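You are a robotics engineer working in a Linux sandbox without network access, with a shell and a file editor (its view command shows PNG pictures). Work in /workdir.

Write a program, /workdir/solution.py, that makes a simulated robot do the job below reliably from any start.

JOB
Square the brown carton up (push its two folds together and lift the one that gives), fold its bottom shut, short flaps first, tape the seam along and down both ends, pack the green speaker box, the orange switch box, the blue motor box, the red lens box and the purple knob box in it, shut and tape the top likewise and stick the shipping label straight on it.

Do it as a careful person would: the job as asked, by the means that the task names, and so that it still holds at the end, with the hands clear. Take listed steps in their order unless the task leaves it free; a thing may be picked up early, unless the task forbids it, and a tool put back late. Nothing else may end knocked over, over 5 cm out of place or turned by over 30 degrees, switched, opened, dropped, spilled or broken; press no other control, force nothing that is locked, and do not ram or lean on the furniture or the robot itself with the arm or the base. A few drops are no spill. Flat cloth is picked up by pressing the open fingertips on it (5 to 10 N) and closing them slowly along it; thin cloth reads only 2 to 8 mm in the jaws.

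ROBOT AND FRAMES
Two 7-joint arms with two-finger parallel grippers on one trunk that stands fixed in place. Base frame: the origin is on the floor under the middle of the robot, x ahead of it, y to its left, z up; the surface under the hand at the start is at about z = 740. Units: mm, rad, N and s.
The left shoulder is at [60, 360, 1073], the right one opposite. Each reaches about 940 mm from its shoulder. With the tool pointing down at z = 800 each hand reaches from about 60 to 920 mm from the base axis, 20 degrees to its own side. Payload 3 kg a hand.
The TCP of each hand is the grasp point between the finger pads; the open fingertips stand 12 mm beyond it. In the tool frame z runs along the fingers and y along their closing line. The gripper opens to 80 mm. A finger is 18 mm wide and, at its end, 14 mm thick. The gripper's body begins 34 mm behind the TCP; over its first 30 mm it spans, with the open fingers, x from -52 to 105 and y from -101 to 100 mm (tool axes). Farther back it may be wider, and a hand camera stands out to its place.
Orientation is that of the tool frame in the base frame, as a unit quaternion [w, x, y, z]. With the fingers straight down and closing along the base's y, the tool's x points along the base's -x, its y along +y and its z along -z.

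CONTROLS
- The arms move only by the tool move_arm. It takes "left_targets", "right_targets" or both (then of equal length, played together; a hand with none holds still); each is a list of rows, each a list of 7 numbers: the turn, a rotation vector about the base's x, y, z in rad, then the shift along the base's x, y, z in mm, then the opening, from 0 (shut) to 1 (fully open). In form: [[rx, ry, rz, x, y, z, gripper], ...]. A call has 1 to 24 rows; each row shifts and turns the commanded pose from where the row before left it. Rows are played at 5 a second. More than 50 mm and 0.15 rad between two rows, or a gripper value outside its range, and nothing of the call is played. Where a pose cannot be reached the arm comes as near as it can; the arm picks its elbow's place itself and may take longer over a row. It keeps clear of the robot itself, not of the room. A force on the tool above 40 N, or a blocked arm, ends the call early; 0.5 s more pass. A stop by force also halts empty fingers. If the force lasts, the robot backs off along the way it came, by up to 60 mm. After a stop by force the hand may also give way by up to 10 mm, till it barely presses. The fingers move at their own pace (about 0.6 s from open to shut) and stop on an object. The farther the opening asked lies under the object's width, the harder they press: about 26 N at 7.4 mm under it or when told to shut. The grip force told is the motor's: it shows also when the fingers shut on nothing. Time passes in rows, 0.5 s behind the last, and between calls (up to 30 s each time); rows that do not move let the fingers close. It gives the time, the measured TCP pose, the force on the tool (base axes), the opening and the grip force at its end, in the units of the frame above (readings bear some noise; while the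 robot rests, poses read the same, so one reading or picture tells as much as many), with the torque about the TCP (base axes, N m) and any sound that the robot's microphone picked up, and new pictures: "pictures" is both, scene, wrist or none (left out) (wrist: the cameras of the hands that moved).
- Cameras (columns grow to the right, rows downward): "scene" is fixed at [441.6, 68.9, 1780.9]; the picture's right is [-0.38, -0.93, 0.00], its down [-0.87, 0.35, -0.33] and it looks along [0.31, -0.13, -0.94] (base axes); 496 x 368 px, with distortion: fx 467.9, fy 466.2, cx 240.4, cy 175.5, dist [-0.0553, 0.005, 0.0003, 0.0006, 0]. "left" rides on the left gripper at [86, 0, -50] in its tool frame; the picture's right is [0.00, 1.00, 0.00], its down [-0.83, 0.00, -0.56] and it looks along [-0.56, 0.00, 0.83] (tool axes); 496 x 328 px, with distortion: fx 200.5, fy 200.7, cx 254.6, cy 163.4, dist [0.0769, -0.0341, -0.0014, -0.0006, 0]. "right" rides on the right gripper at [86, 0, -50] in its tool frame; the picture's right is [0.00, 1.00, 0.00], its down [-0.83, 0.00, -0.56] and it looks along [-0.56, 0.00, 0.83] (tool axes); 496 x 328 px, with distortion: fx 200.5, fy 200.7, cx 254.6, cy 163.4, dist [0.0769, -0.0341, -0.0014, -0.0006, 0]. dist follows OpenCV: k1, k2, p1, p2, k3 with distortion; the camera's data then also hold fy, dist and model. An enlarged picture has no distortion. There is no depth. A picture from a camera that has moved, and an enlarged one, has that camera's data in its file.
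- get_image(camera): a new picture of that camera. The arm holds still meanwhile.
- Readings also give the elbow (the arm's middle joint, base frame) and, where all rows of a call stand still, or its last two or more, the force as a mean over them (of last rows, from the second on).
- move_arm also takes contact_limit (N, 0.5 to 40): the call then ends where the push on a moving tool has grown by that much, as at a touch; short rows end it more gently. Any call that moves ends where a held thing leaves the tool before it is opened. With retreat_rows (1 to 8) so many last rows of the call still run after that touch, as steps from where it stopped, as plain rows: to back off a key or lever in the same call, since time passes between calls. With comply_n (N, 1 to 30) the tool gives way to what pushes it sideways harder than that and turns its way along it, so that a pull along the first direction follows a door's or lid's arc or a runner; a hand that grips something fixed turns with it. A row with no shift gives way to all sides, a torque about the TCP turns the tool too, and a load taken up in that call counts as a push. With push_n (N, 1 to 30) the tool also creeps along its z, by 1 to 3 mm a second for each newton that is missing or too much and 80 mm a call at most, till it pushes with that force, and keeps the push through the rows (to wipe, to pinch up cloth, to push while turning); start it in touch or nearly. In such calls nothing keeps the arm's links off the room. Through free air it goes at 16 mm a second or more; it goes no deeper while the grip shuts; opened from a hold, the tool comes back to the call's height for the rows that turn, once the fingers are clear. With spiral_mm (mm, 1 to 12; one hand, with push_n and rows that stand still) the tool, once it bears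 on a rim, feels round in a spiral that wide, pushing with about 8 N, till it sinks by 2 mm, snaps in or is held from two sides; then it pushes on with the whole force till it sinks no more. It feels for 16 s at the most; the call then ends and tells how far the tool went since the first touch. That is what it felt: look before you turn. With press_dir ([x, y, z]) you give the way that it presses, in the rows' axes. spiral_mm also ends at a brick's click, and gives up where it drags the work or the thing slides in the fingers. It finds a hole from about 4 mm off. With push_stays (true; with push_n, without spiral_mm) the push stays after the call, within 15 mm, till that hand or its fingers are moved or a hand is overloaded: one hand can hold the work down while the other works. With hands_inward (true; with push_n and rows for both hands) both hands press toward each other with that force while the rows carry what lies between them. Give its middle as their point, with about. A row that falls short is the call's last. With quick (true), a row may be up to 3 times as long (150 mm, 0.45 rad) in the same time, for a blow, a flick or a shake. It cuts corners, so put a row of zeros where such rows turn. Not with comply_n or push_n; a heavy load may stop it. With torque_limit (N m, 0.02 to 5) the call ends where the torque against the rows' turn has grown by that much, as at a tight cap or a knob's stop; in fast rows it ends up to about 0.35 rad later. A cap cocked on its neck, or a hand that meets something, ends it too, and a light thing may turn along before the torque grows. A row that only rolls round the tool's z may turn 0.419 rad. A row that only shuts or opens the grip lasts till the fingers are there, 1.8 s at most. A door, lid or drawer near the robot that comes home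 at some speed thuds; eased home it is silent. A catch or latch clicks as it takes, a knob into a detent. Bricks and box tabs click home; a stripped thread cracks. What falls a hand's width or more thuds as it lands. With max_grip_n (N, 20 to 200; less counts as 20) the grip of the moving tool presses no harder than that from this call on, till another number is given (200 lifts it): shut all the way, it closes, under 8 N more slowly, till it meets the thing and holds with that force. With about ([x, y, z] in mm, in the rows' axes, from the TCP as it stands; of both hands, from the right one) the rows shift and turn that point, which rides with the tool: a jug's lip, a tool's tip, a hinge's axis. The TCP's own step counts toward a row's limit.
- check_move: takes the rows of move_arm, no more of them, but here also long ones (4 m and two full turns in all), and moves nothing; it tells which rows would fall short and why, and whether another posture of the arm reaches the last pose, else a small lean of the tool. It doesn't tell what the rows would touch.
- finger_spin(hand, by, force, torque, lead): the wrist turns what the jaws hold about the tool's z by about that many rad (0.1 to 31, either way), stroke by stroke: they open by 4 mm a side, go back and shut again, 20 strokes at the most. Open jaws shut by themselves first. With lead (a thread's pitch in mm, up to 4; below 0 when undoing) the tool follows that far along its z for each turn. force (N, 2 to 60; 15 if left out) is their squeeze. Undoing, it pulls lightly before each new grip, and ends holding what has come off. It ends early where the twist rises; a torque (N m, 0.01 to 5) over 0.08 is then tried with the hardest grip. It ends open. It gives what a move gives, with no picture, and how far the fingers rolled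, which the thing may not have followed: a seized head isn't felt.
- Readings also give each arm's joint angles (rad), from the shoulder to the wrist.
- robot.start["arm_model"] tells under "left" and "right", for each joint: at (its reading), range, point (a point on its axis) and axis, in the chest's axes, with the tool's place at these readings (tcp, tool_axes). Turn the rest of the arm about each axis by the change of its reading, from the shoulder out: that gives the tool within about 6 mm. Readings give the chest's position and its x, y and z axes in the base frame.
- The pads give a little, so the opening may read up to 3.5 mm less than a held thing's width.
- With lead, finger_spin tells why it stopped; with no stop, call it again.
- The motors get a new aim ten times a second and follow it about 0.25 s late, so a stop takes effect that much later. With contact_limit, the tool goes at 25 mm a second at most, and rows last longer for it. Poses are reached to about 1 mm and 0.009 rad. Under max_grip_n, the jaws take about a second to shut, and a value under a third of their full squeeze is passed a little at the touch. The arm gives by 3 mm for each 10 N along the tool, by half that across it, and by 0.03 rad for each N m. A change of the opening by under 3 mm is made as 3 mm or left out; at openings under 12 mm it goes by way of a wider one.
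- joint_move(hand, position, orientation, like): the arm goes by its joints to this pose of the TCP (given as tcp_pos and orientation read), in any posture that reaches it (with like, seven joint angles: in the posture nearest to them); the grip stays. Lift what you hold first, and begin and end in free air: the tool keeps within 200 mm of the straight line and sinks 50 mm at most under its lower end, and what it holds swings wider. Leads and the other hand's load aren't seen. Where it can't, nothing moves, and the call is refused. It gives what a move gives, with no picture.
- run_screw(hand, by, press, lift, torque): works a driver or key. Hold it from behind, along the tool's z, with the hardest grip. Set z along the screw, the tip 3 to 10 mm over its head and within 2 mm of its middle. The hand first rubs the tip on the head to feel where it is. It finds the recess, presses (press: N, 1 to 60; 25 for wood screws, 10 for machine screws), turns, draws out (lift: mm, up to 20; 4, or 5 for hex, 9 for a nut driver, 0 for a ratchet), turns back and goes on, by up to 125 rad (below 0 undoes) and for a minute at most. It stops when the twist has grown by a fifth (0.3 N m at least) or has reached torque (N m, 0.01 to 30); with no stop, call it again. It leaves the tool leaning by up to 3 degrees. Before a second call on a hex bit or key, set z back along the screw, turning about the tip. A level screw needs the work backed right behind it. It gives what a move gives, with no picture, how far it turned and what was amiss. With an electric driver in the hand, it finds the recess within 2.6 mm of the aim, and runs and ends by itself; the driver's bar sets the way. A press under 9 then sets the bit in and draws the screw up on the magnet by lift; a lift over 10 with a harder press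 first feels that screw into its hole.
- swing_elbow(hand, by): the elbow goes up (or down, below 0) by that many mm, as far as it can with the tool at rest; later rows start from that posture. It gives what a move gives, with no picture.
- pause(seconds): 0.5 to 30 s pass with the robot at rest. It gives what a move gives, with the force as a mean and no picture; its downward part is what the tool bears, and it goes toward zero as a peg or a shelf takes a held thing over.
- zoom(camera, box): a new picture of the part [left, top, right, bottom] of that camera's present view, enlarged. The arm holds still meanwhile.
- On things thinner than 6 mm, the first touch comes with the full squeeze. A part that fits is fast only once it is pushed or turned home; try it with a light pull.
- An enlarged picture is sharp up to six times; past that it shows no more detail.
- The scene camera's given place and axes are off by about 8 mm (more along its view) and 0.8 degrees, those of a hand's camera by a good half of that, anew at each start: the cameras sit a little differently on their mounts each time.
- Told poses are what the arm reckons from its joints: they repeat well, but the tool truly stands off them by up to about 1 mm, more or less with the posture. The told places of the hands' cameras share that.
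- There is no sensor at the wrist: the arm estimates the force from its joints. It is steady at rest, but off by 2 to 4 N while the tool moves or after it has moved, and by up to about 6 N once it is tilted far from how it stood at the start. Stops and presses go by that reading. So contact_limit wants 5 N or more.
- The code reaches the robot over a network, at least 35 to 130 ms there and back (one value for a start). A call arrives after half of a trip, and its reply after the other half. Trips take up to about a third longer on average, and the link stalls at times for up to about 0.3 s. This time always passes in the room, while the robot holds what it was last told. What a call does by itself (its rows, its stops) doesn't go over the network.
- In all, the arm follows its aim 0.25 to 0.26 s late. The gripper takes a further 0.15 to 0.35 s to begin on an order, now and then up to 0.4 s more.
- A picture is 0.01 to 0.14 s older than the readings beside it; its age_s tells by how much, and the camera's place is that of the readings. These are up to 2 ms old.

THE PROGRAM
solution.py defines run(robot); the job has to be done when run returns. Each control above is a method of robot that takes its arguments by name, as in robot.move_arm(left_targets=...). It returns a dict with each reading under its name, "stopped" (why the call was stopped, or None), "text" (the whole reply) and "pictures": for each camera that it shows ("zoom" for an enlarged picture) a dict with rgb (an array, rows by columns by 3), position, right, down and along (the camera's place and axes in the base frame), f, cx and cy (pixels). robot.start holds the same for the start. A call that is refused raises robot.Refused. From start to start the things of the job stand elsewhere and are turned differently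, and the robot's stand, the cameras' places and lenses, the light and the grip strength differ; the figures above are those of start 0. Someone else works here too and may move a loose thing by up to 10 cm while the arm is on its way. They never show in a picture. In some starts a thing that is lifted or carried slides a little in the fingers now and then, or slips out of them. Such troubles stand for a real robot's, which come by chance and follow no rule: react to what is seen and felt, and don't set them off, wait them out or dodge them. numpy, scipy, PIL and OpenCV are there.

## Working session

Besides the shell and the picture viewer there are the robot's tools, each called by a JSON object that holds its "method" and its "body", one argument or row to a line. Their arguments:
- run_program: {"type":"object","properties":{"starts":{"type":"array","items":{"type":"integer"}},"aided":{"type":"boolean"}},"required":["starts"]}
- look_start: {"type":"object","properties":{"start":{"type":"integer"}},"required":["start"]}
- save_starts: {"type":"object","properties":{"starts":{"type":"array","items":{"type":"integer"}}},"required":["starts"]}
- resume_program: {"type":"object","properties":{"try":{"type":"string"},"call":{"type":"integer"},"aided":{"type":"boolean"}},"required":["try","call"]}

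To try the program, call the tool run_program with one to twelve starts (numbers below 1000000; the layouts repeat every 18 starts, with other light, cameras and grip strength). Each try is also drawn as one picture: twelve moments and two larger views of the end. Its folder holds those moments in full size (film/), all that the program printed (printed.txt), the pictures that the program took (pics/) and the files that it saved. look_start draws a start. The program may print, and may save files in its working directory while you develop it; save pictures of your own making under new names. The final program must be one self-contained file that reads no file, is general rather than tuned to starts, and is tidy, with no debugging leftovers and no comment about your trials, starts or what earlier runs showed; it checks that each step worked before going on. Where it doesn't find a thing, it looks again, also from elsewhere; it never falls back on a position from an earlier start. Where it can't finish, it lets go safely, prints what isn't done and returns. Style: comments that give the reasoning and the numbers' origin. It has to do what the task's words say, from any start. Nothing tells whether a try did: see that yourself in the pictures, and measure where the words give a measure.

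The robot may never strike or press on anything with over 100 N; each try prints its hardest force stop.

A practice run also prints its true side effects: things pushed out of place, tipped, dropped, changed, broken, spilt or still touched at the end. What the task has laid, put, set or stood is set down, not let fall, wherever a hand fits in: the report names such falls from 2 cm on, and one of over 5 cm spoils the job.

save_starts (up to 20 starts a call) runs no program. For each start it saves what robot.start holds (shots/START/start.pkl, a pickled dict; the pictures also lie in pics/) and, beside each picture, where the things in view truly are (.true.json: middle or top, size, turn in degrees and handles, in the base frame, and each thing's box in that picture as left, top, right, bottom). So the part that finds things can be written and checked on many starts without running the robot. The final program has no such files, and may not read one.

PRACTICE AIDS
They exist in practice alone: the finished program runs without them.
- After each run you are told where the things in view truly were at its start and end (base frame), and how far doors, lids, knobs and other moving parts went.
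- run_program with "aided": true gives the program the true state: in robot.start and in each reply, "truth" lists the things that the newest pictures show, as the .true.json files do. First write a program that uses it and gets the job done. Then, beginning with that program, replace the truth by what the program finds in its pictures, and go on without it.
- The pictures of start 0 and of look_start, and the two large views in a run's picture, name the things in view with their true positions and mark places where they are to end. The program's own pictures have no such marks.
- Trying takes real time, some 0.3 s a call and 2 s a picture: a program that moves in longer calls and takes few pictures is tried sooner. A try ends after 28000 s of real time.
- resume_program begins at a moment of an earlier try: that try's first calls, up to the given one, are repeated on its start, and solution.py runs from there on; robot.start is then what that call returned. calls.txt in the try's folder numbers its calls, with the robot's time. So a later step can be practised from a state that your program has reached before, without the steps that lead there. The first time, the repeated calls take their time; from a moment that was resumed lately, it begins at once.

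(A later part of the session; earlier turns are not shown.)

```bash
cd /workdir && ls runs | tail -20 && wc -l src/*.py && cat runs/079_start4017/log.txt | tail -120
```

```text
076_start3014
076_start3015
076_start3017
076_start3018
076_start3020
076_start3021
077_start3006
078_start3006
079_start4014
079_start4015
079_start4016
079_start4017
079_start4019
079_start4021
079_start4023
079_start4025
079_start4026
079_start4027
079_start4028
079_start4030
  254 src/a_core.py
  271 src/b_eyes.py
  342 src/c_carton.py
  319 src/d_tape.py
  250 src/e_boxes.py
   93 src/f_label.py
  422 src/g_job.py
   19 src/h_run.py
 1970 total
729 in hand 0.96 L [-1.8 -0.3 11.2] R [-6.6 -2.5 -5.2]  
742 press 42 -10.0 L [-0.9 -0.6 11.5] R [-3.  -9.  -2.6] heard: rip 0.8107423672760893
751 press 25 -16.0 L [-1.  -0.6 11.6] R [-2.9 -8.7 -3. ]  -0.029260593080834004
756 press 7 -16.0 L [-0.9 -0.4 11.4] R [ -3.  -10.8  -1.8]  3.7814050659353007
758 in hand 0.86 L [-1.  -0.3 11.5] R [-6.2 -3.2 -3.5]  
774 press -104 -16.0 L [-0.9 -0.8 10.6] R [-4.1 -2.9  3.7]  -4.4
775 -84 L [-0.6 -0.8 10.3] R [-3.8 -3.5  3.7] 
776 -64 L [-0.8 -0.9 10.9] R [-4.5 -4.   4.4] 
777 -44 L [-0.8 -1.3 10.5] R [-3.7 -2.6  5.7] heard: snap
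778 -24 L [-1.1 -0.9 10.7] R [-6.1 -4.   6.5] 
779 -4 L [-0.8 -0.7 10.3] R [-6.  -3.6  5.7] 
780 16 L [-1.  -0.7 10.9] R [-4.8 -4.3  4.6] 
781 lifted L [-1.2 -0.3 11.1] R [-5.  -1.  -5.3]  
   ! 785 stopped in row 9 (right hand): the held thing left the tool; the commanded pose is now the measured one []
      left [625.9  74.7 859.8] F [0.3 0.8 5.7] T [ 0.   0.1 -0.4] q 0.21 0.5 0.22 2.06 1.77 0.46 0.73
      right [ 701.4 -379.   807.5] F [-2.9 -1.9 -0.3] T [ 0.3 -0.5 -0.3] q 0.64 1.04 -0.97 1.67 1.32 1.35 0.55
801 fallen L [0.1 0.  0.5] R [-0.3 -1.8 -2.5]  3 [ 712.5 -423.6  771.1  101.5   -1.1    2.6] 0.91 None
807 fallen gun gripped L [ 0.  -0.5  0.5] R [ 1.9 -1.2  1.3]  21.8
810 slid L [-0.4  0.5 -0.1] R [ 0.8 -1.8 -1.3] 
820 fallen L [-0.2  0.7  0.1] R [ 2.4 -1.7  0. ]  3 [ 620.6 -510.1  772.3  358.8   -0.     1. ] 0.88 None
Drawing back: a move was cut short (stopped in row 9 (right hand): the held thing left the tool; the commanded pose is now the measured one)
835 see L [-0.5  0.3 -0.2] R [ 2.  -1.4 -0.4]  0 [661.2  -5.3 114.   90.   90.   51.   89. ] 0.77 0.78 
835 tape [-2  0  0  0  0  0  1 15 41 28  6 25  6  5 19]
839 held L [0.4 0.7 7.8] R [-0.5 -2.3  0. ]  -3 1.1 
840 held L [-1.   0.5  9.1] R [-0.4 -2.2  0. ]  -5 1.1 
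841 held L [-2.  1. 13.] R [-0.5 -2.3  0.1]  -7 1.1 
842 glance L [-2.  1. 13.] R [-0.5 -2.3  0.1]  [630.9 -22.  114.5  90.   90.   21.6  87.5] 0.70 
Drawing back: the carton has moved
859 see L [-0.7 -0.8  0.1] R [ 0.2 -1.9 -1.3]  1 [661.2  -4.4 114.1  80.5  81.5  50.9  89. ] 0.71 0.78 
859 tape [-2  0  0  0  0  0  1  9 38 32 10 16  4  3 19]
863 held L [-1.5 -0.3  7.3] R [-1.7 -0.2 -2.1]  -3 1.9 
864 held L [ 0.2 -0.1  9.6] R [-1.7 -0.2 -2.1]  -5 1.9 
865 held L [-2.   0.5 12.2] R [-1.8 -0.2 -2. ]  -7 1.9 
866 glance L [-2.   0.5 12.2] R [-1.8 -0.2 -2. ]  [661.1  -6.  114.9  49.6  90.   85.5  89.6] 0.71 
872 gun L [-1.  -0.3 12. ] R [-2.5 -0.5 -1. ]  [ 620.6 -510.5   -1.1] 0.8308823529411765 None [ 0.99  0.84 -1.45  2.08  1.43  1.03  1.76]
875 gun gripped L [-0.5 -0.5 12.3] R [-2.5 -1.4 -1.8]  22.4 [ 0.78  1.15 -1.03  2.    1.92  0.78  1.71]
   ! 876 stopped in row 4 (right hand): the held thing left the tool; the commanded pose is now the measured one []
      left [625.7  74.9 860.1] F [-0.5 -0.3  6.9] T [ 0.4 -0.1 -0.1] q 0.22 0.5 0.21 2.06 1.77 0.47 0.73
      right [ 664.6 -511.8  803.9] F [-1.1 -2.1 -2.5] T [ 0.4 -0.4  0.1] q 0.82 1.09 -1.09 2.04 1.84 0.8 1.74
893 fallen L [-0.2  0.7 -0.2] R [ 1.3 -1.7  0.4]  3 [ 620.  -513.2  772.4    1.    -0.1    0.7] 0.91 None
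Drawing back: a move was cut short (stopped in row 4 (right hand): the held thing left the tool; the commanded pose is now the measured one)
908 see L [-1.3  0.9  0.2] R [-1.1 -0.5 -2.5]  1 [660.7  -4.8 114.1  80.3  80.7  50.9  89.1] 0.71 0.77 
908 tape [-2  0  0  0  0  0  0 11 47 39 15 33  5  5 20]
912 held L [ 0.  -0.3  7.2] R [-0.1  0.  -1.5]  -3 2.0 
913 held L [-0.8  0.4  9.9] R [ 0.   0.  -1.4]  -5 2.0 
914 held L [-1.   1.3 11.5] R [-0.1  0.  -1.3]  -7 2.0 
915 glance L [-1.   1.3 11.5] R [-0.1  0.  -1.3]  [630.6 -21.6 114.4  90.   90.   21.4  88.6] 0.71 
Drawing back: the carton has moved
932 see L [ 0.5 -0.4  0.4] R [ 1.1 -0.5 -0.7]  0 [661.4  -5.4 114.   41.4  80.   51.   88.1] 0.75 0.76 
932 tape [-1  0  0  0  0  0  0 13 38 29 27 28  6  7 21]
936 held L [-0.6  0.3  8.3] R [ 0.9  0.  -1.5]  -3 1.8 
937 held L [-0.8  0.3  7.5] R [ 1.   0.  -1.6]  -5 1.8 
938 held L [-1.7  0.5 10.8] R [ 0.9  0.  -1.5]  -7 1.8 
939 glance L [-1.7  0.5 10.8] R [ 0.9  0.  -1.5]  [661.6  -6.3 114.6  65.2  90.   86.3  89.2] 0.71 
945 gun L [-0.5  0.7 10.8] R [-0.6 -1.1 -2.3]  [ 620.3 -513.7    1.2] 0.8676470588235294 None [ 1.    0.85 -1.46  2.08  1.44  1.03  1.76]
948 gun gripped L [ 0.5 -0.8 10.9] R [-0.7  0.  -1. ]  22.0 [ 0.78  1.16 -1.04  2.    1.92  0.79  1.71]
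   ! 951 stopped in row 5 (right hand): the held thing left the tool; the commanded pose is now the measured one []
      left [627.5  74.8 860. ] F [ 0.  -0.2  6.1] T [ 0.3 -0.1 -0.1] q 0.19 0.5 0.24 2.05 1.76 0.46 0.73
      right [ 628.1 -511.8  805.3] F [-1.6  0.4 -2.4] T [ 0.2 -0.5 -0.2] q 0.81 1.02 -1.12 2.14 1.83 0.96 1.36
967 fallen L [-0.7  0.5  0.2] R [ 0.3 -0.8 -3.1]  3 [ 608.5 -526.3  772.1    9.9   -0.2    2.8] 0.92 None
Drawing back: a move was cut short (stopped in row 5 (right hand): the held thing left the tool; the commanded pose is now the measured one)
982 see L [ 0.   0.9 -0.1] R [ 0.5 -1.7 -1.8]  0 [661.5  -5.1 114.1  90.   79.9  50.7  90.4] 0.78 0.77 
982 tape [ 0  0  0  0  0  0  0  6 40 27 11 17  5  5 20]
986 held L [ 1.2 -0.1  7.7] R [-0.3 -0.8 -0.1]  -3 2.6 
987 held L [-1.  -0.3  9.2] R [-0.3 -0.8 -0.2]  -5 2.6 
988 held L [-1.9  0.  11.6] R [-0.2 -0.9 -0.3]  -7 2.6 
989 glance L [-1.9  0.  11.6] R [-0.2 -0.9 -0.3]  [631.  -20.8 114.3  48.7  90.   22.2  89.5] 0.72 
Drawing back: the carton has moved
1006 see L [ 0.2  0.8 -0.6] R [ 0.5 -0.5 -2.7]  1 [661.   -4.4 114.   80.4  80.6  50.9  89.6] 0.75 0.79 
1006 tape [-2  0  0  0  0  0  0 18 40 41 23 33  2  4 18]
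1010 held L [-1.2  1.2  7. ] R [ 1.1 -0.1 -1.6]  -3 0.9 
1011 held L [-0.5 -0.3  9.3] R [ 1.3 -0.1 -1.7]  -5 0.9 
1012 held L [-1.4 -0.3 11.7] R [ 1.2 -0.1 -1.6]  -7 0.9 
1013 glance L [-1.4 -0.3 11.7] R [ 1.2 -0.1 -1.6]  [ 646.1  -13.8  114.4   56.8   90.  -194.1  -37.9] 0.68 
Drawing back: the carton has moved
1030 see L [-0.1  0.6  0.5] R [ 0.7  0.8 -2.2]  1 [661.5  -4.9 114.1  80.9  80.5  50.8  89.4] 0.72 0.78 
1030 tape [-2  0  0  0  0  0  0 13 46 48 29 30  6  5 22]
1034 held L [ 0.1 -0.6  7. ] R [ 1.3  0.6 -0.8]  -3 2.9 
1035 held L [-0.5 -1.2  8.9] R [ 1.2  0.6 -0.8]  -5 2.9 
1036 held L [-1.6 -0.9 10.7] R [ 1.2  0.6 -0.8]  -7 2.9 
1037 glance L [-1.6 -0.9 10.7] R [ 1.2  0.6 -0.8]  [662.   -6.2 114.6  77.   90.   85.6  90. ] 0.69 
1043 gun L [ 0.5 -0.7 11.7] R [-1.9 -1.2 -1.7]  [ 608.4 -526.1   10. ] 0.8394160583941606 None [ 0.99  0.84 -1.46  2.08  1.43  1.02  1.76]
1046 gun gripped L [ 0.3 -0.5 12.1] R [-2.  -0.8 -0.3]  22.0 [ 0.74  1.11 -1.03  2.03  1.91  0.85  1.52]
1051 in hand 0.95 L [ 1.9 -0.4 11.5] R [-6.9 -3.  -3.9]  
1064 press 42 -10.0 L [ 0.8 -0.3 11.6] R [-0.9 -7.7 -2.4] heard: rip 0.9856851207947185
1073 press 25 -16.0 L [ 0.4  0.  12. ] R [-2.  -7.9 -2.1]  -0.587822137284294
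1078 press 7 -16.0 L [ 0.2  0.3 12. ] R [-1.7 -7.7 -3.8]  1.4732533894699802
1080 in hand 0.85 L [ 0.2  0.  12.3] R [-5.9 -0.8 -4.3]  
1090 press -104 -7.0 L [ 1.3 -0.5 11.4] R [-5.6 -1.1  4.9]  -5.4
1091 -84 L [ 1.5 -0.6 11.3] R [-5.6 -2.1  3.5] 
1092 -64 L [ 1.5 -0.9 11.2] R [-2.8 -1.9  5.7] 
1093 -44 L [ 1.3 -0.6 11.2] R [-5.7 -3.4  4. ] heard: snap
1094 -24 L [ 1.6 -0.5 11.1] R [-3.5 -1.7  1.8] 
1095 -4 L [ 0.8 -0.3 12. ] R [-2.5 -3.4  3.9] 
1096 16 L [ 1.1 -0.6 11.7] R [-3.9 -1.1  3. ] 
1097 lifted L [ 0.8 -0.4 11.6] R [-4.4 -1.2 -5.3]  
1119 see L [-0.2  0.5 -0.8] R [-0.2 -0.4 -1.7]  0 [660.8  -4.5 113.9  49.6  90.   51.2  89. ] 0.76 0.76 
1119 tape [-1  0  0  0  0  0  0  8 44 42 23 24  5  3 21]
1123 held L [-0.1  0.7  7.3] R [-0.1  0.6 -2.8]  -3 2.4 
1124 held L [-0.7  0.8  9.5] R [-0.1  0.6 -2.9]  -5 2.4 
1125 held L [-1.3  1.2 12.7] R [-0.2  0.7 -2.7]  -7 2.4 
1126 glance L [-1.3  1.2 12.7] R [-0.2  0.7 -2.7]  [661.   -5.7 114.6  72.7  90.   87.2  89.1] 0.68 
1132 gun L [-1.1  1.3 14.1] R [-1.7  0.2 -1.6]  [ 624.2 -513.6    2.5] 0.8529411764705882 None [ 0.99  0.85 -1.46  2.08  1.44  1.03  1.76]
1135 gun gripped L [ 1.   1.1 13.4] R [ 0.6  0.5 -2.5]  22.0 [ 0.77  1.15 -1.03  1.99  1.91  0.79  1.7 ]
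1140 in hand 0.95 L [-0.3  0.6 11.4] R [-6.6 -2.  -3.5]  
1154 press 42 -11.5 L [-0.7  0.6 10.6] R [-1.3 -8.1 -3.2] heard: rip -1.6369440259288734
1162 press 25 -16.0 L [-0.5  0.3 10.6] R [-2.7 -5.6 -4.7]  -2.114990903153092
1167 press 7 -16.0 L [-0.5  0.3 10.8] R [-2.9 -7.1 -2.7]  1.794492855065867
1169 in hand 0.87 L [-0.7  0.6 11. ] R [-5.8 -2.5 -3.4]  
1178 press -104 -5.5 L [ 0.1  0.2 10.3] R [-4.2 -1.5  5.2]  -5.9
1179 -84 L [ 0.2 -0.4 10.1] R [-5.3 -0.5  3.7] 
1180 -64 L [ 0.3 -0.4 10.1] R [-3.7 -1.7  4.2] 
1181 -44 L [-0.1 -0.2 10.6] R [-4.2 -2.8  3. ] heard: snap
1182 -24 L [-0.2  0.  10.8] R [-3.7 -1.8  3.4] 
1183 -4 L [-0.4  0.  11.3] R [-4.2 -1.9  4.1] 
1184 16 L [-0.1  0.  10.6] R [-2.9  0.2  1.6] 
1185 lifted L [-0.3 -0.2 10.3] R [-5.5 -0.1 -5.1]  
1207 see L [ 0.4 -0.3 -0.5] R [ 0.3 -0.2  0.5]  0 [660.7  -4.4 113.8  78.9  90.   50.6  87.9] 0.77 0.76 
1207 tape [-3  0  0  0  0  0  1  9 39 36 14 24  4  5 21]
TROUBLE 1207 Trouble('the tape does not hold') [('tape', 1889), ('tape_half', 1884)]
```

```bash
cd /workdir && cat src/g_job.py
```

```text
# ---------------------------------------------------------------- the job

class Job:
    """The steps of the job, and what is known of the things."""

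    def __init__(self, robot):
        self.arms = Arms(robot)
        self.eyes = Eyes(self.arms)
        self.boxes, self.views, self.flaws = {}, [], []
        self.spot = self.label = self.gun = self.flat = self.lying = self.carton = None

    def attempt(self, act):
        """Do something; if it goes wrong, say so and get the hands clear."""
        try:
            act()
        except Trouble as trouble:
            print("Drawing back:", trouble)
            self.arms.draw_back()

    def until(self, done, act, goes=4):
        """Act and check, again and again. The check also finds out how things stand for the next go."""
        for _ in range(goes):
            self.attempt(act)
            if done():
                return True
        return False

    def must(self, done, act, complaint, goes=4):
        if not self.until(done, act, goes):
            raise Trouble(complaint)

    # ---- finding things

    def survey(self):
        """Find all the things, and choose the spot on which the carton is worked on."""
        views = self.eyes.survey()
        left, right = views[0::2], views[1::2]

        def find(hand, finder, views, name, z):
            found, share = best_of(map(finder, views))
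            # What the survey missed is sought from the middle of that hand's half of the table.
            return found if share > 0.6 else self.eyes.search(hand, finder, vec(750, 300 * SIDE[hand], z), name)[0]

        for colour in BOXES:
            self.boxes[colour] = find("left", lambda view: find_box(view, colour), left[:2] + left[3:4],
                                      colour + " box", BOX_TOP)
        self.gun = find("right", find_gun, right[:2], "tape gun", GUN_LEVEL)
        self.label = find("right", find_label, right, "label", LABEL_LEVEL)
        # The carton is sought outward from the table's middle; it is looked at again before it is touched.
        self.flat = find_card([right[1], right[3], left[3]], flat_shape, vec(690, -40, -90))[0]
        # The gun's roll swings out 180 mm beyond the carton's middle and must clear the label's near end.
        self.spot = vec(np.clip(self.label[0] - 235, 630, 660), -5, 0); check('survey', self)

    def see(self, *cases):
        """Look at the carton. Gives which of the cases (shape, guess) fits it best, and with what numbers."""
        shape, guess = cases[0]
        middle = np.vstack(shape(guess)).mean(axis=0)
        for bearing, tilt, enough in ((65, 38, 0.7), (50, 42, 0.65), (80, 45, 0.55)):
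            self.views = self.eyes.overview(middle, bearing, tilt)
            fits = [find_card(self.views, shape, guess) for shape, guess in cases]
            # The first case is the expected one, and wins a near tie.
            case = int(np.argmax([share - 0.02 * (number > 0) for number, (_, share) in enumerate(fits)]))
            say(self.arms, 'see', case, fits[case][0], *['%.2f' % share for _, share in fits], angles())
            if fits[case][1] > enough:
                return case, fits[case][0]
        raise Trouble("the carton is not as it should be")

    def standing(self, flaps):
        """The case that the carton stands where it was, with its flaps at these angles."""
        return standing_shape(self.carton.foot), np.r_[self.carton.centre[:2], self.carton.seam, flaps]

    def stands(self, found):
        """Take note of the standing carton. It looks the same after half a turn: the nearer bearing is the true one."""
        seam = self.carton.seam + wrap(found[2] - self.carton.seam, 180)
        self.carton = Carton(found, seam, self.carton.foot, tuple(np.clip(found[3:], -110, 95)))
        return np.array(self.carton.flaps)

    def see_flaps(self, *guesses):
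        """Find the standing carton. Gives the angles of its flaps: left, right, far and near."""
        return self.stands(self.see(*map(self.standing, guesses))[1])

    def has_moved(self, hand, flaps):
        """A glance with the idle hand while the other one works: is the carton still there?"""
        found, share = find_card([self.eyes.view(hand)], *self.standing(flaps)); say(self.arms, 'glance', found, '%.2f' % share, angles())
        return share > 0.55 and np.linalg.norm(level(found) - self.carton.centre) > 15

    def off_the_spot(self, seam=SEAM):
        return np.linalg.norm(self.carton.centre - self.spot) > 18 or abs(self.carton.seam - seam) > 6

    # ---- the boxes

    def look_for_box(self, colour):
        """Find a box anew, and note which others have moved. One that has fallen on a narrow side is laid flat."""
        for _ in range(3):
            near = level(self.boxes[colour], BOX_TOP)
            found, view = self.eyes.search("left", lambda view: find_box_any_way_up(view, colour), near, colour + " box")
            self.boxes[colour], height = found[:3], found[5]
            if height == BOX_SIZE[2]:
                break
            over_box(self.arms, found); say(self.arms, 'standing', colour, found, box_truth(colour))
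            lay_box_flat(self.arms, found, height)
        for other in self.boxes:
            found, share = find_box(view, other)
            if share > 0.8 and np.linalg.norm(level(found - self.boxes[other])) > 12:
                self.boxes[other] = found; say(self.arms, 'moved', other, found, box_truth(other))
        return self.boxes[colour]

    def take_box(self, colour):
        """Grasp a box. One that is out of reach or hemmed in is first slid to where there is room."""
        for slides_left in (3, 2, 1, 0):
            box = self.look_for_box(colour)
            way = way_to_room(box, [self.boxes[other] for other in self.boxes if other != colour], self.carton)[1]
            say(self.arms, colour, box, box_truth(colour), way)
            over_box(self.arms, box)
            if not way.any() or not slides_left:
                return grasp_box(self.arms, self.eyes, colour, box)
            slide_box(self.arms, box, way)
            self.boxes[colour] = box + way

    def clear_the_spot(self):
        """Put aside the boxes that lie where the carton is to be worked on."""
        arms, carton, plan = self.arms, Carton(self.spot, SEAM, SHUT_END), []

        def blocked(colour, place):
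            return any(overlap(place, (80, 55), self.boxes[other], (80, 55)) for other in self.boxes if other != colour)

        def park():
            if not plan or blocked(*plan[0]):
                plan[:] = parking_moves(self.boxes, carton)
            colour, place = plan[0]
            self.take_box(colour)
            set_box_down(arms, self.boxes[colour] if blocked(colour, place) else place)
            if not blocked(colour, place):
                self.boxes[colour] = plan.pop(0)[1]

        def clear():
            return not any(in_the_way(box, carton) for box in self.boxes.values())

        arms.home(*HANDS)
        if not clear():
            self.must(clear, park, "the boxes could not be put aside", 14)

    def pack_box(self, colour, place):
        """Put one box in the carton, on which the right hand's camera keeps an eye."""
        arms = self.arms

        def put():
            arms.one("right", looking(self.carton.at(0, 0, 0), 85, 52, 500))
            self.take_box(colour)
            try:
                arms.one("left", (level(arms.aim["left"][0], 950), None), in_carton(self.carton, place, 950))
                if self.has_moved("right", self.carton.flaps):
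                    raise Trouble("the carton has moved")
                put_in(arms, self.carton, place)
            except Trouble:
                if arms.holds("left", 40):
                    arms.rise("left", 950)
                    set_box_down(arms, self.boxes[colour])
                raise

        def packed():
            if arms.aim["left"][0][1] > 150:   # the hand has drawn back
                self.see_flaps(self.carton.flaps)
                arms.home(*HANDS)
                over_box(arms, self.carton.centre)
            arms.one("left", in_carton(self.carton, (0, 990, 0)))
            found = is_packed(self.eyes.view("left"), colour, self.carton); say(arms, 'packed', colour, found, box_truth(colour))
            return found

        self.must(packed, put, "the %s box could not be packed" % colour, 6)
        del self.boxes[colour]

    def pack(self):
        self.arms.home("right")
        for number, colour in enumerate(BOXES):
            self.pack_box(colour, PLACES[number])
            if number < 2:
                self.attempt(lambda: widen_gap(self.arms, self.carton))
        self.see_flaps(self.carton.flaps)

    # ---- the carton

    def square(self):
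        def act():
            for slides_left in (3, 2, 1, 0):
                self.arms.home(*HANDS)
                if np.all(abs(self.flat - FLAT_PLACE) < (12, 12, 4)) or not slides_left:
                    return square_up(self.arms, self.flat)
                slide_flat(self.arms, self.flat)
                self.flat = self.see((flat_shape, FLAT_PLACE))[1]

        def squared():
            case, found = self.see((lying_shape(OPEN_END), np.r_[FLAT_PLACE[:2] - (0, 143), 0, 0]), (flat_shape, self.flat))
            if case:
                self.flat = found
            else:
                self.lying = found
            return not case and abs(found[3]) < 12

        self.flat = self.see((flat_shape, self.flat))[1]
        self.must(squared, act, "the carton could not be squared up")

    def stand(self, foot):
        """Stand the lying carton on its far end, which reaches foot mm from the walls' middle."""
        def act():
            self.arms.home("right")
            if self.lying is None:
                carry_by_flap(self.arms, self.carton, self.spot)
            else:
                stand_up(self.arms, self.lying, foot, self.spot)

        def stood():
            self.carton = Carton(self.spot, SEAM, foot)
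            case, found = self.see(self.standing(STANDING), (lying_shape(foot), lain))
            self.lying = found if case else None
            if not case:
                self.stands(found)
            return not case and not self.off_the_spot()

        lain = self.lying
        self.must(stood, act, "the carton could not be stood up")

    def shut(self, empty):
        """Fold the upper end shut. Short flaps go in as deep as there is room: to 148 degrees, or to 112 over the boxes.
        They come to rest at about 0.6 of that; a flap that stays at over 20 degrees has been folded."""
        def shorts_in():
            rest, longs = 88 if empty else 65, self.carton.flaps[2:]
            cases = [(left, right, *longs) for left in (rest, self.carton.flaps[0])
                     for right in (rest, self.carton.flaps[1])]
            return min(self.see_flaps(*cases)[:2]) > 20

        def longs_in():
            cases = [(80, 80, far, near) for far in (48, self.carton.flaps[2]) for near in (48, self.carton.flaps[3])]
            return min(self.see_flaps(*cases)[2:]) > 25

        self.must(shorts_in, lambda: fold_short_flaps(self.arms, self.carton, 148 if empty else 112),
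                  "the short flaps do not stay in")
        if not empty:
            # Packing may have shifted the carton, and the far flap's tip is only just within reach.
            self.turn_to(SEAM)
        self.must(longs_in, lambda: fold_long_flaps(self.arms, self.carton, empty), "the long flaps do not stay in")

    def turn_to(self, seam):
        """Turn the shut carton, stroke by stroke, and bring it to the spot."""
        def stroke():
            # Both arms reach round the carton while the line between the hands bears 50 to 147 degrees.
            missing = seam - self.carton.seam
            firsts = [first for first in self.carton.seam % 90 + vec(0, 90) if 45 < first < 147]
            first = min(firsts, key=lambda first: abs(first + missing - 105))
            self.carton = turn_carton(self.arms, self.carton, first, np.clip(first + missing, 50, 140), self.spot)

        def there():
            self.see_flaps(self.carton.flaps, (80, 80, 48, 48))
            return not self.off_the_spot(seam)

        if self.off_the_spot(seam):
            self.must(there, stroke, "the carton could not be turned", 7)
        self.carton = Carton(self.carton.centre, self.carton.seam % 180, self.carton.foot, self.carton.flaps)

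    def look_for_gun(self):
        """Where the gun lies and which way up: its handle's middle, and its yaw, dip and roll."""
        near, views = vec(self.carton.centre[0] + 70, (self.gun[1] - 340) / 2, GUN_LEVEL), []
        self.arms.home("right")

        def look(*stop):
            self.arms.one("right", looking(near, *stop), may_stop=True)
            views.append(self.eyes.view("right"))

        # Six numbers take three views. With each further view, a poorer fit will do.
        look(-10, 30, 520)
        look(35, 35, 400)
        for *stop, enough in ((-50, 35, 400, 0.5), (-5, 25, 380, 0.4), (-30, 50, 450, 0.3)):
            look(*stop)
            found, share = find_fallen_gun(views[-3:]); say(self.arms, 'fallen', len(views), found, '%.2f' % share, true_fallen())
            if share > enough:
                return found
        raise Trouble("the tape gun is not to be seen")

    def put_gun_back(self):
        """Bring a gun that has fallen, or was set down on the way, back to its place.
        Each go takes it one stage nearer: from standing to lying, from plate up to plate down, and then home."""
        arms, way, free = self.arms, low_way(self.gun, self.carton)[::-1], self.carton.centre - EY * 375

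        def act():
            yaw, upness = fallen[3] % 360, gun_frame(*fallen[3:])[2, 2]
            if fallen[2] > TABLE + 130 and 90 < yaw < 150 and gun_frame(*fallen[3:])[2, 1] < -0.5:
                retake_gun(arms, fallen, self.carton)
                lay_gun_down(arms, within_reach(self.gun), self.carton); say(arms, 'retaken')
            elif abs(upness) < 0.55:
                topple_gun(arms, fallen, free); say(arms, 'toppled')
            elif upness > 0:
                slide_gun(arms, fallen, way, self.label); say(arms, 'slid')
            elif np.linalg.norm(level(fallen) - way[0][0]) > 80 or not 98 < yaw < 130 or upness > -0.95:
                slide_gun(arms, fallen, [(way[0][0], 112)], self.label); say(arms, 'slid free')
            else:
                turn_gun(arms, fallen, free + (140, 45, 0)); say(arms, 'turned')
            arms.rise("right", 960)

        def back():
            fallen[:] = self.look_for_gun()
            return any(np.linalg.norm(level(fallen) - level(place)) < 20
                       and Rotation.from_matrix(gun_frame(*fallen[3:]).T @ gun_frame(place[2])).magnitude() < np.radians(12)
                       for place in (self.gun, within_reach(self.gun)))

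        fallen = np.zeros(6)
        if not back():
            self.must(back, act, "the tape gun could not be put back", 8)

    def fetch_gun(self):
        """Take the gun. Where someone has moved it, that is its place from now on."""
        try:
            gun = take_gun(self.arms, self.eyes, self.gun)
        except Trouble:
            self.arms.draw_back()
            self.gun = self.look_for_gun()[[0, 1, 3]]
            self.gun[2] = wrap(self.gun[2])
            raise
        if np.linalg.norm(level(gun - self.gun)) > 35:
            self.gun = gun
        return gun

    def tape_half(self):
        """Tape the right end and the right half of the seam."""
        arms = self.arms

        def act():
            self.turn_to(SEAM)
            hold_seam(arms, self.carton)
            if self.has_moved("right", SHUT):
                raise Trouble("the carton has moved")
            gun = self.fetch_gun()
            try:
                try:
                    lay_strip(arms, self.eyes, gun, self.carton)
                finally:
                    if arms.holds("right", 15):
                        lay_gun_down(arms, within_reach(self.gun), self.carton)
            except Trouble:
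                arms.draw_back()
                self.put_gun_back()
                raise
            release_seam(arms, self.carton)

        def taped():
            arms.home("right")
            arms.one("right", looking(self.carton.at(-70, 0, SHUT_END), 100, 50, 300))
            view = self.eyes.view("right")
            self.see_flaps(SHUT, (80, 80, 48, 48))
            return bare_spots([view] + self.views, self.carton) == 0

        if not self.until(taped, act, 9):
            if min(self.carton.flaps[2:]) < 75:
                raise Trouble("the tape does not hold")
            self.flaws.append("the tape has gaps")

    def tape(self):
        """No arm reaches round both ends with the gun, so two strips overlap in the middle of the seam."""
        self.tape_half()
        self.turn_to(SEAM - 180)
        self.tape_half()

    def turn_over(self):
        """Two quarter turns: the carton is laid on its side, and stood up again by an open flap."""
        def act():
            self.turn_to(90)
            tip_over(self.arms, self.carton)

        def lies():
            guess = np.r_[(self.spot + EX * 30)[:2], 0, 0]
            case, found = self.see((lying_shape(SHUT_END), guess), self.standing(SHUT))
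            if case:
                self.stands(found)
            self.lying = found
            return not case

        self.must(lies, act, "the carton could not be tipped over")
        self.stand(SHUT_END)

    def spread(self):
        self.must(lambda: max(self.see_flaps((-63, -63, -53, -53), self.carton.flaps)) < -40,
                  lambda: spread_flaps(self.arms, self.carton), "the top flaps do not stay out")

    def put_label(self):
        """Take the label from the feeder and stick it on. Only a label that lies flat shows its true size."""
        arms, top = self.arms, self.carton.at(0, 0, SHUT_END + 1)[2]

        def take():
            arms.home("right")
            self.label = self.eyes.search("right", find_label, level(self.label, LABEL_LEVEL), "label")[0]; say(arms, 'label', self.label, lab(arms, None))
            take_label(arms, self.label)

        def stick():
            if not arms.holds("right", LABEL_THICKNESS / 2):
                return press_label(arms, self.carton, LABEL_PRESSES)
            arms.one("left", looking(self.carton.at(0, 0, 0), -85, 52, 500))
            if self.has_moved("left", SHUT):
                self.see_flaps(SHUT)
            stick_label(arms, self.carton)

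        def stuck():
            self.see_flaps(SHUT)
            found, share = best_of(find_label(view, top) for view in self.views); say(arms, 'end', found, share, lab(arms, None))
            return share > 0.6 and abs(wrap(found[2] - self.carton.seam, 180)) < 8

        self.must(lambda: arms.holds("right", LABEL_THICKNESS / 2), take, "the label could not be taken")
        self.must(stuck, stick, "the label is not seen to lie flat and straight", 2)

    def steps(self):
        return [("find the things", self.survey),
                ("make room for the carton", self.clear_the_spot),
                ("square the carton up", self.square),
                ("stand it bottom up", lambda: self.stand(OPEN_END)),
                ("fold its bottom shut", lambda: self.shut(True)),
                ("tape its bottom", self.tape),
                ("turn it over", self.turn_over),
                ("spread its top flaps", self.spread),
                ("pack the five boxes", self.pack),
                ("fold its top shut", lambda: self.shut(False)),
                ("tape its top", self.tape),
                ("stick the label on", self.put_label)]
```

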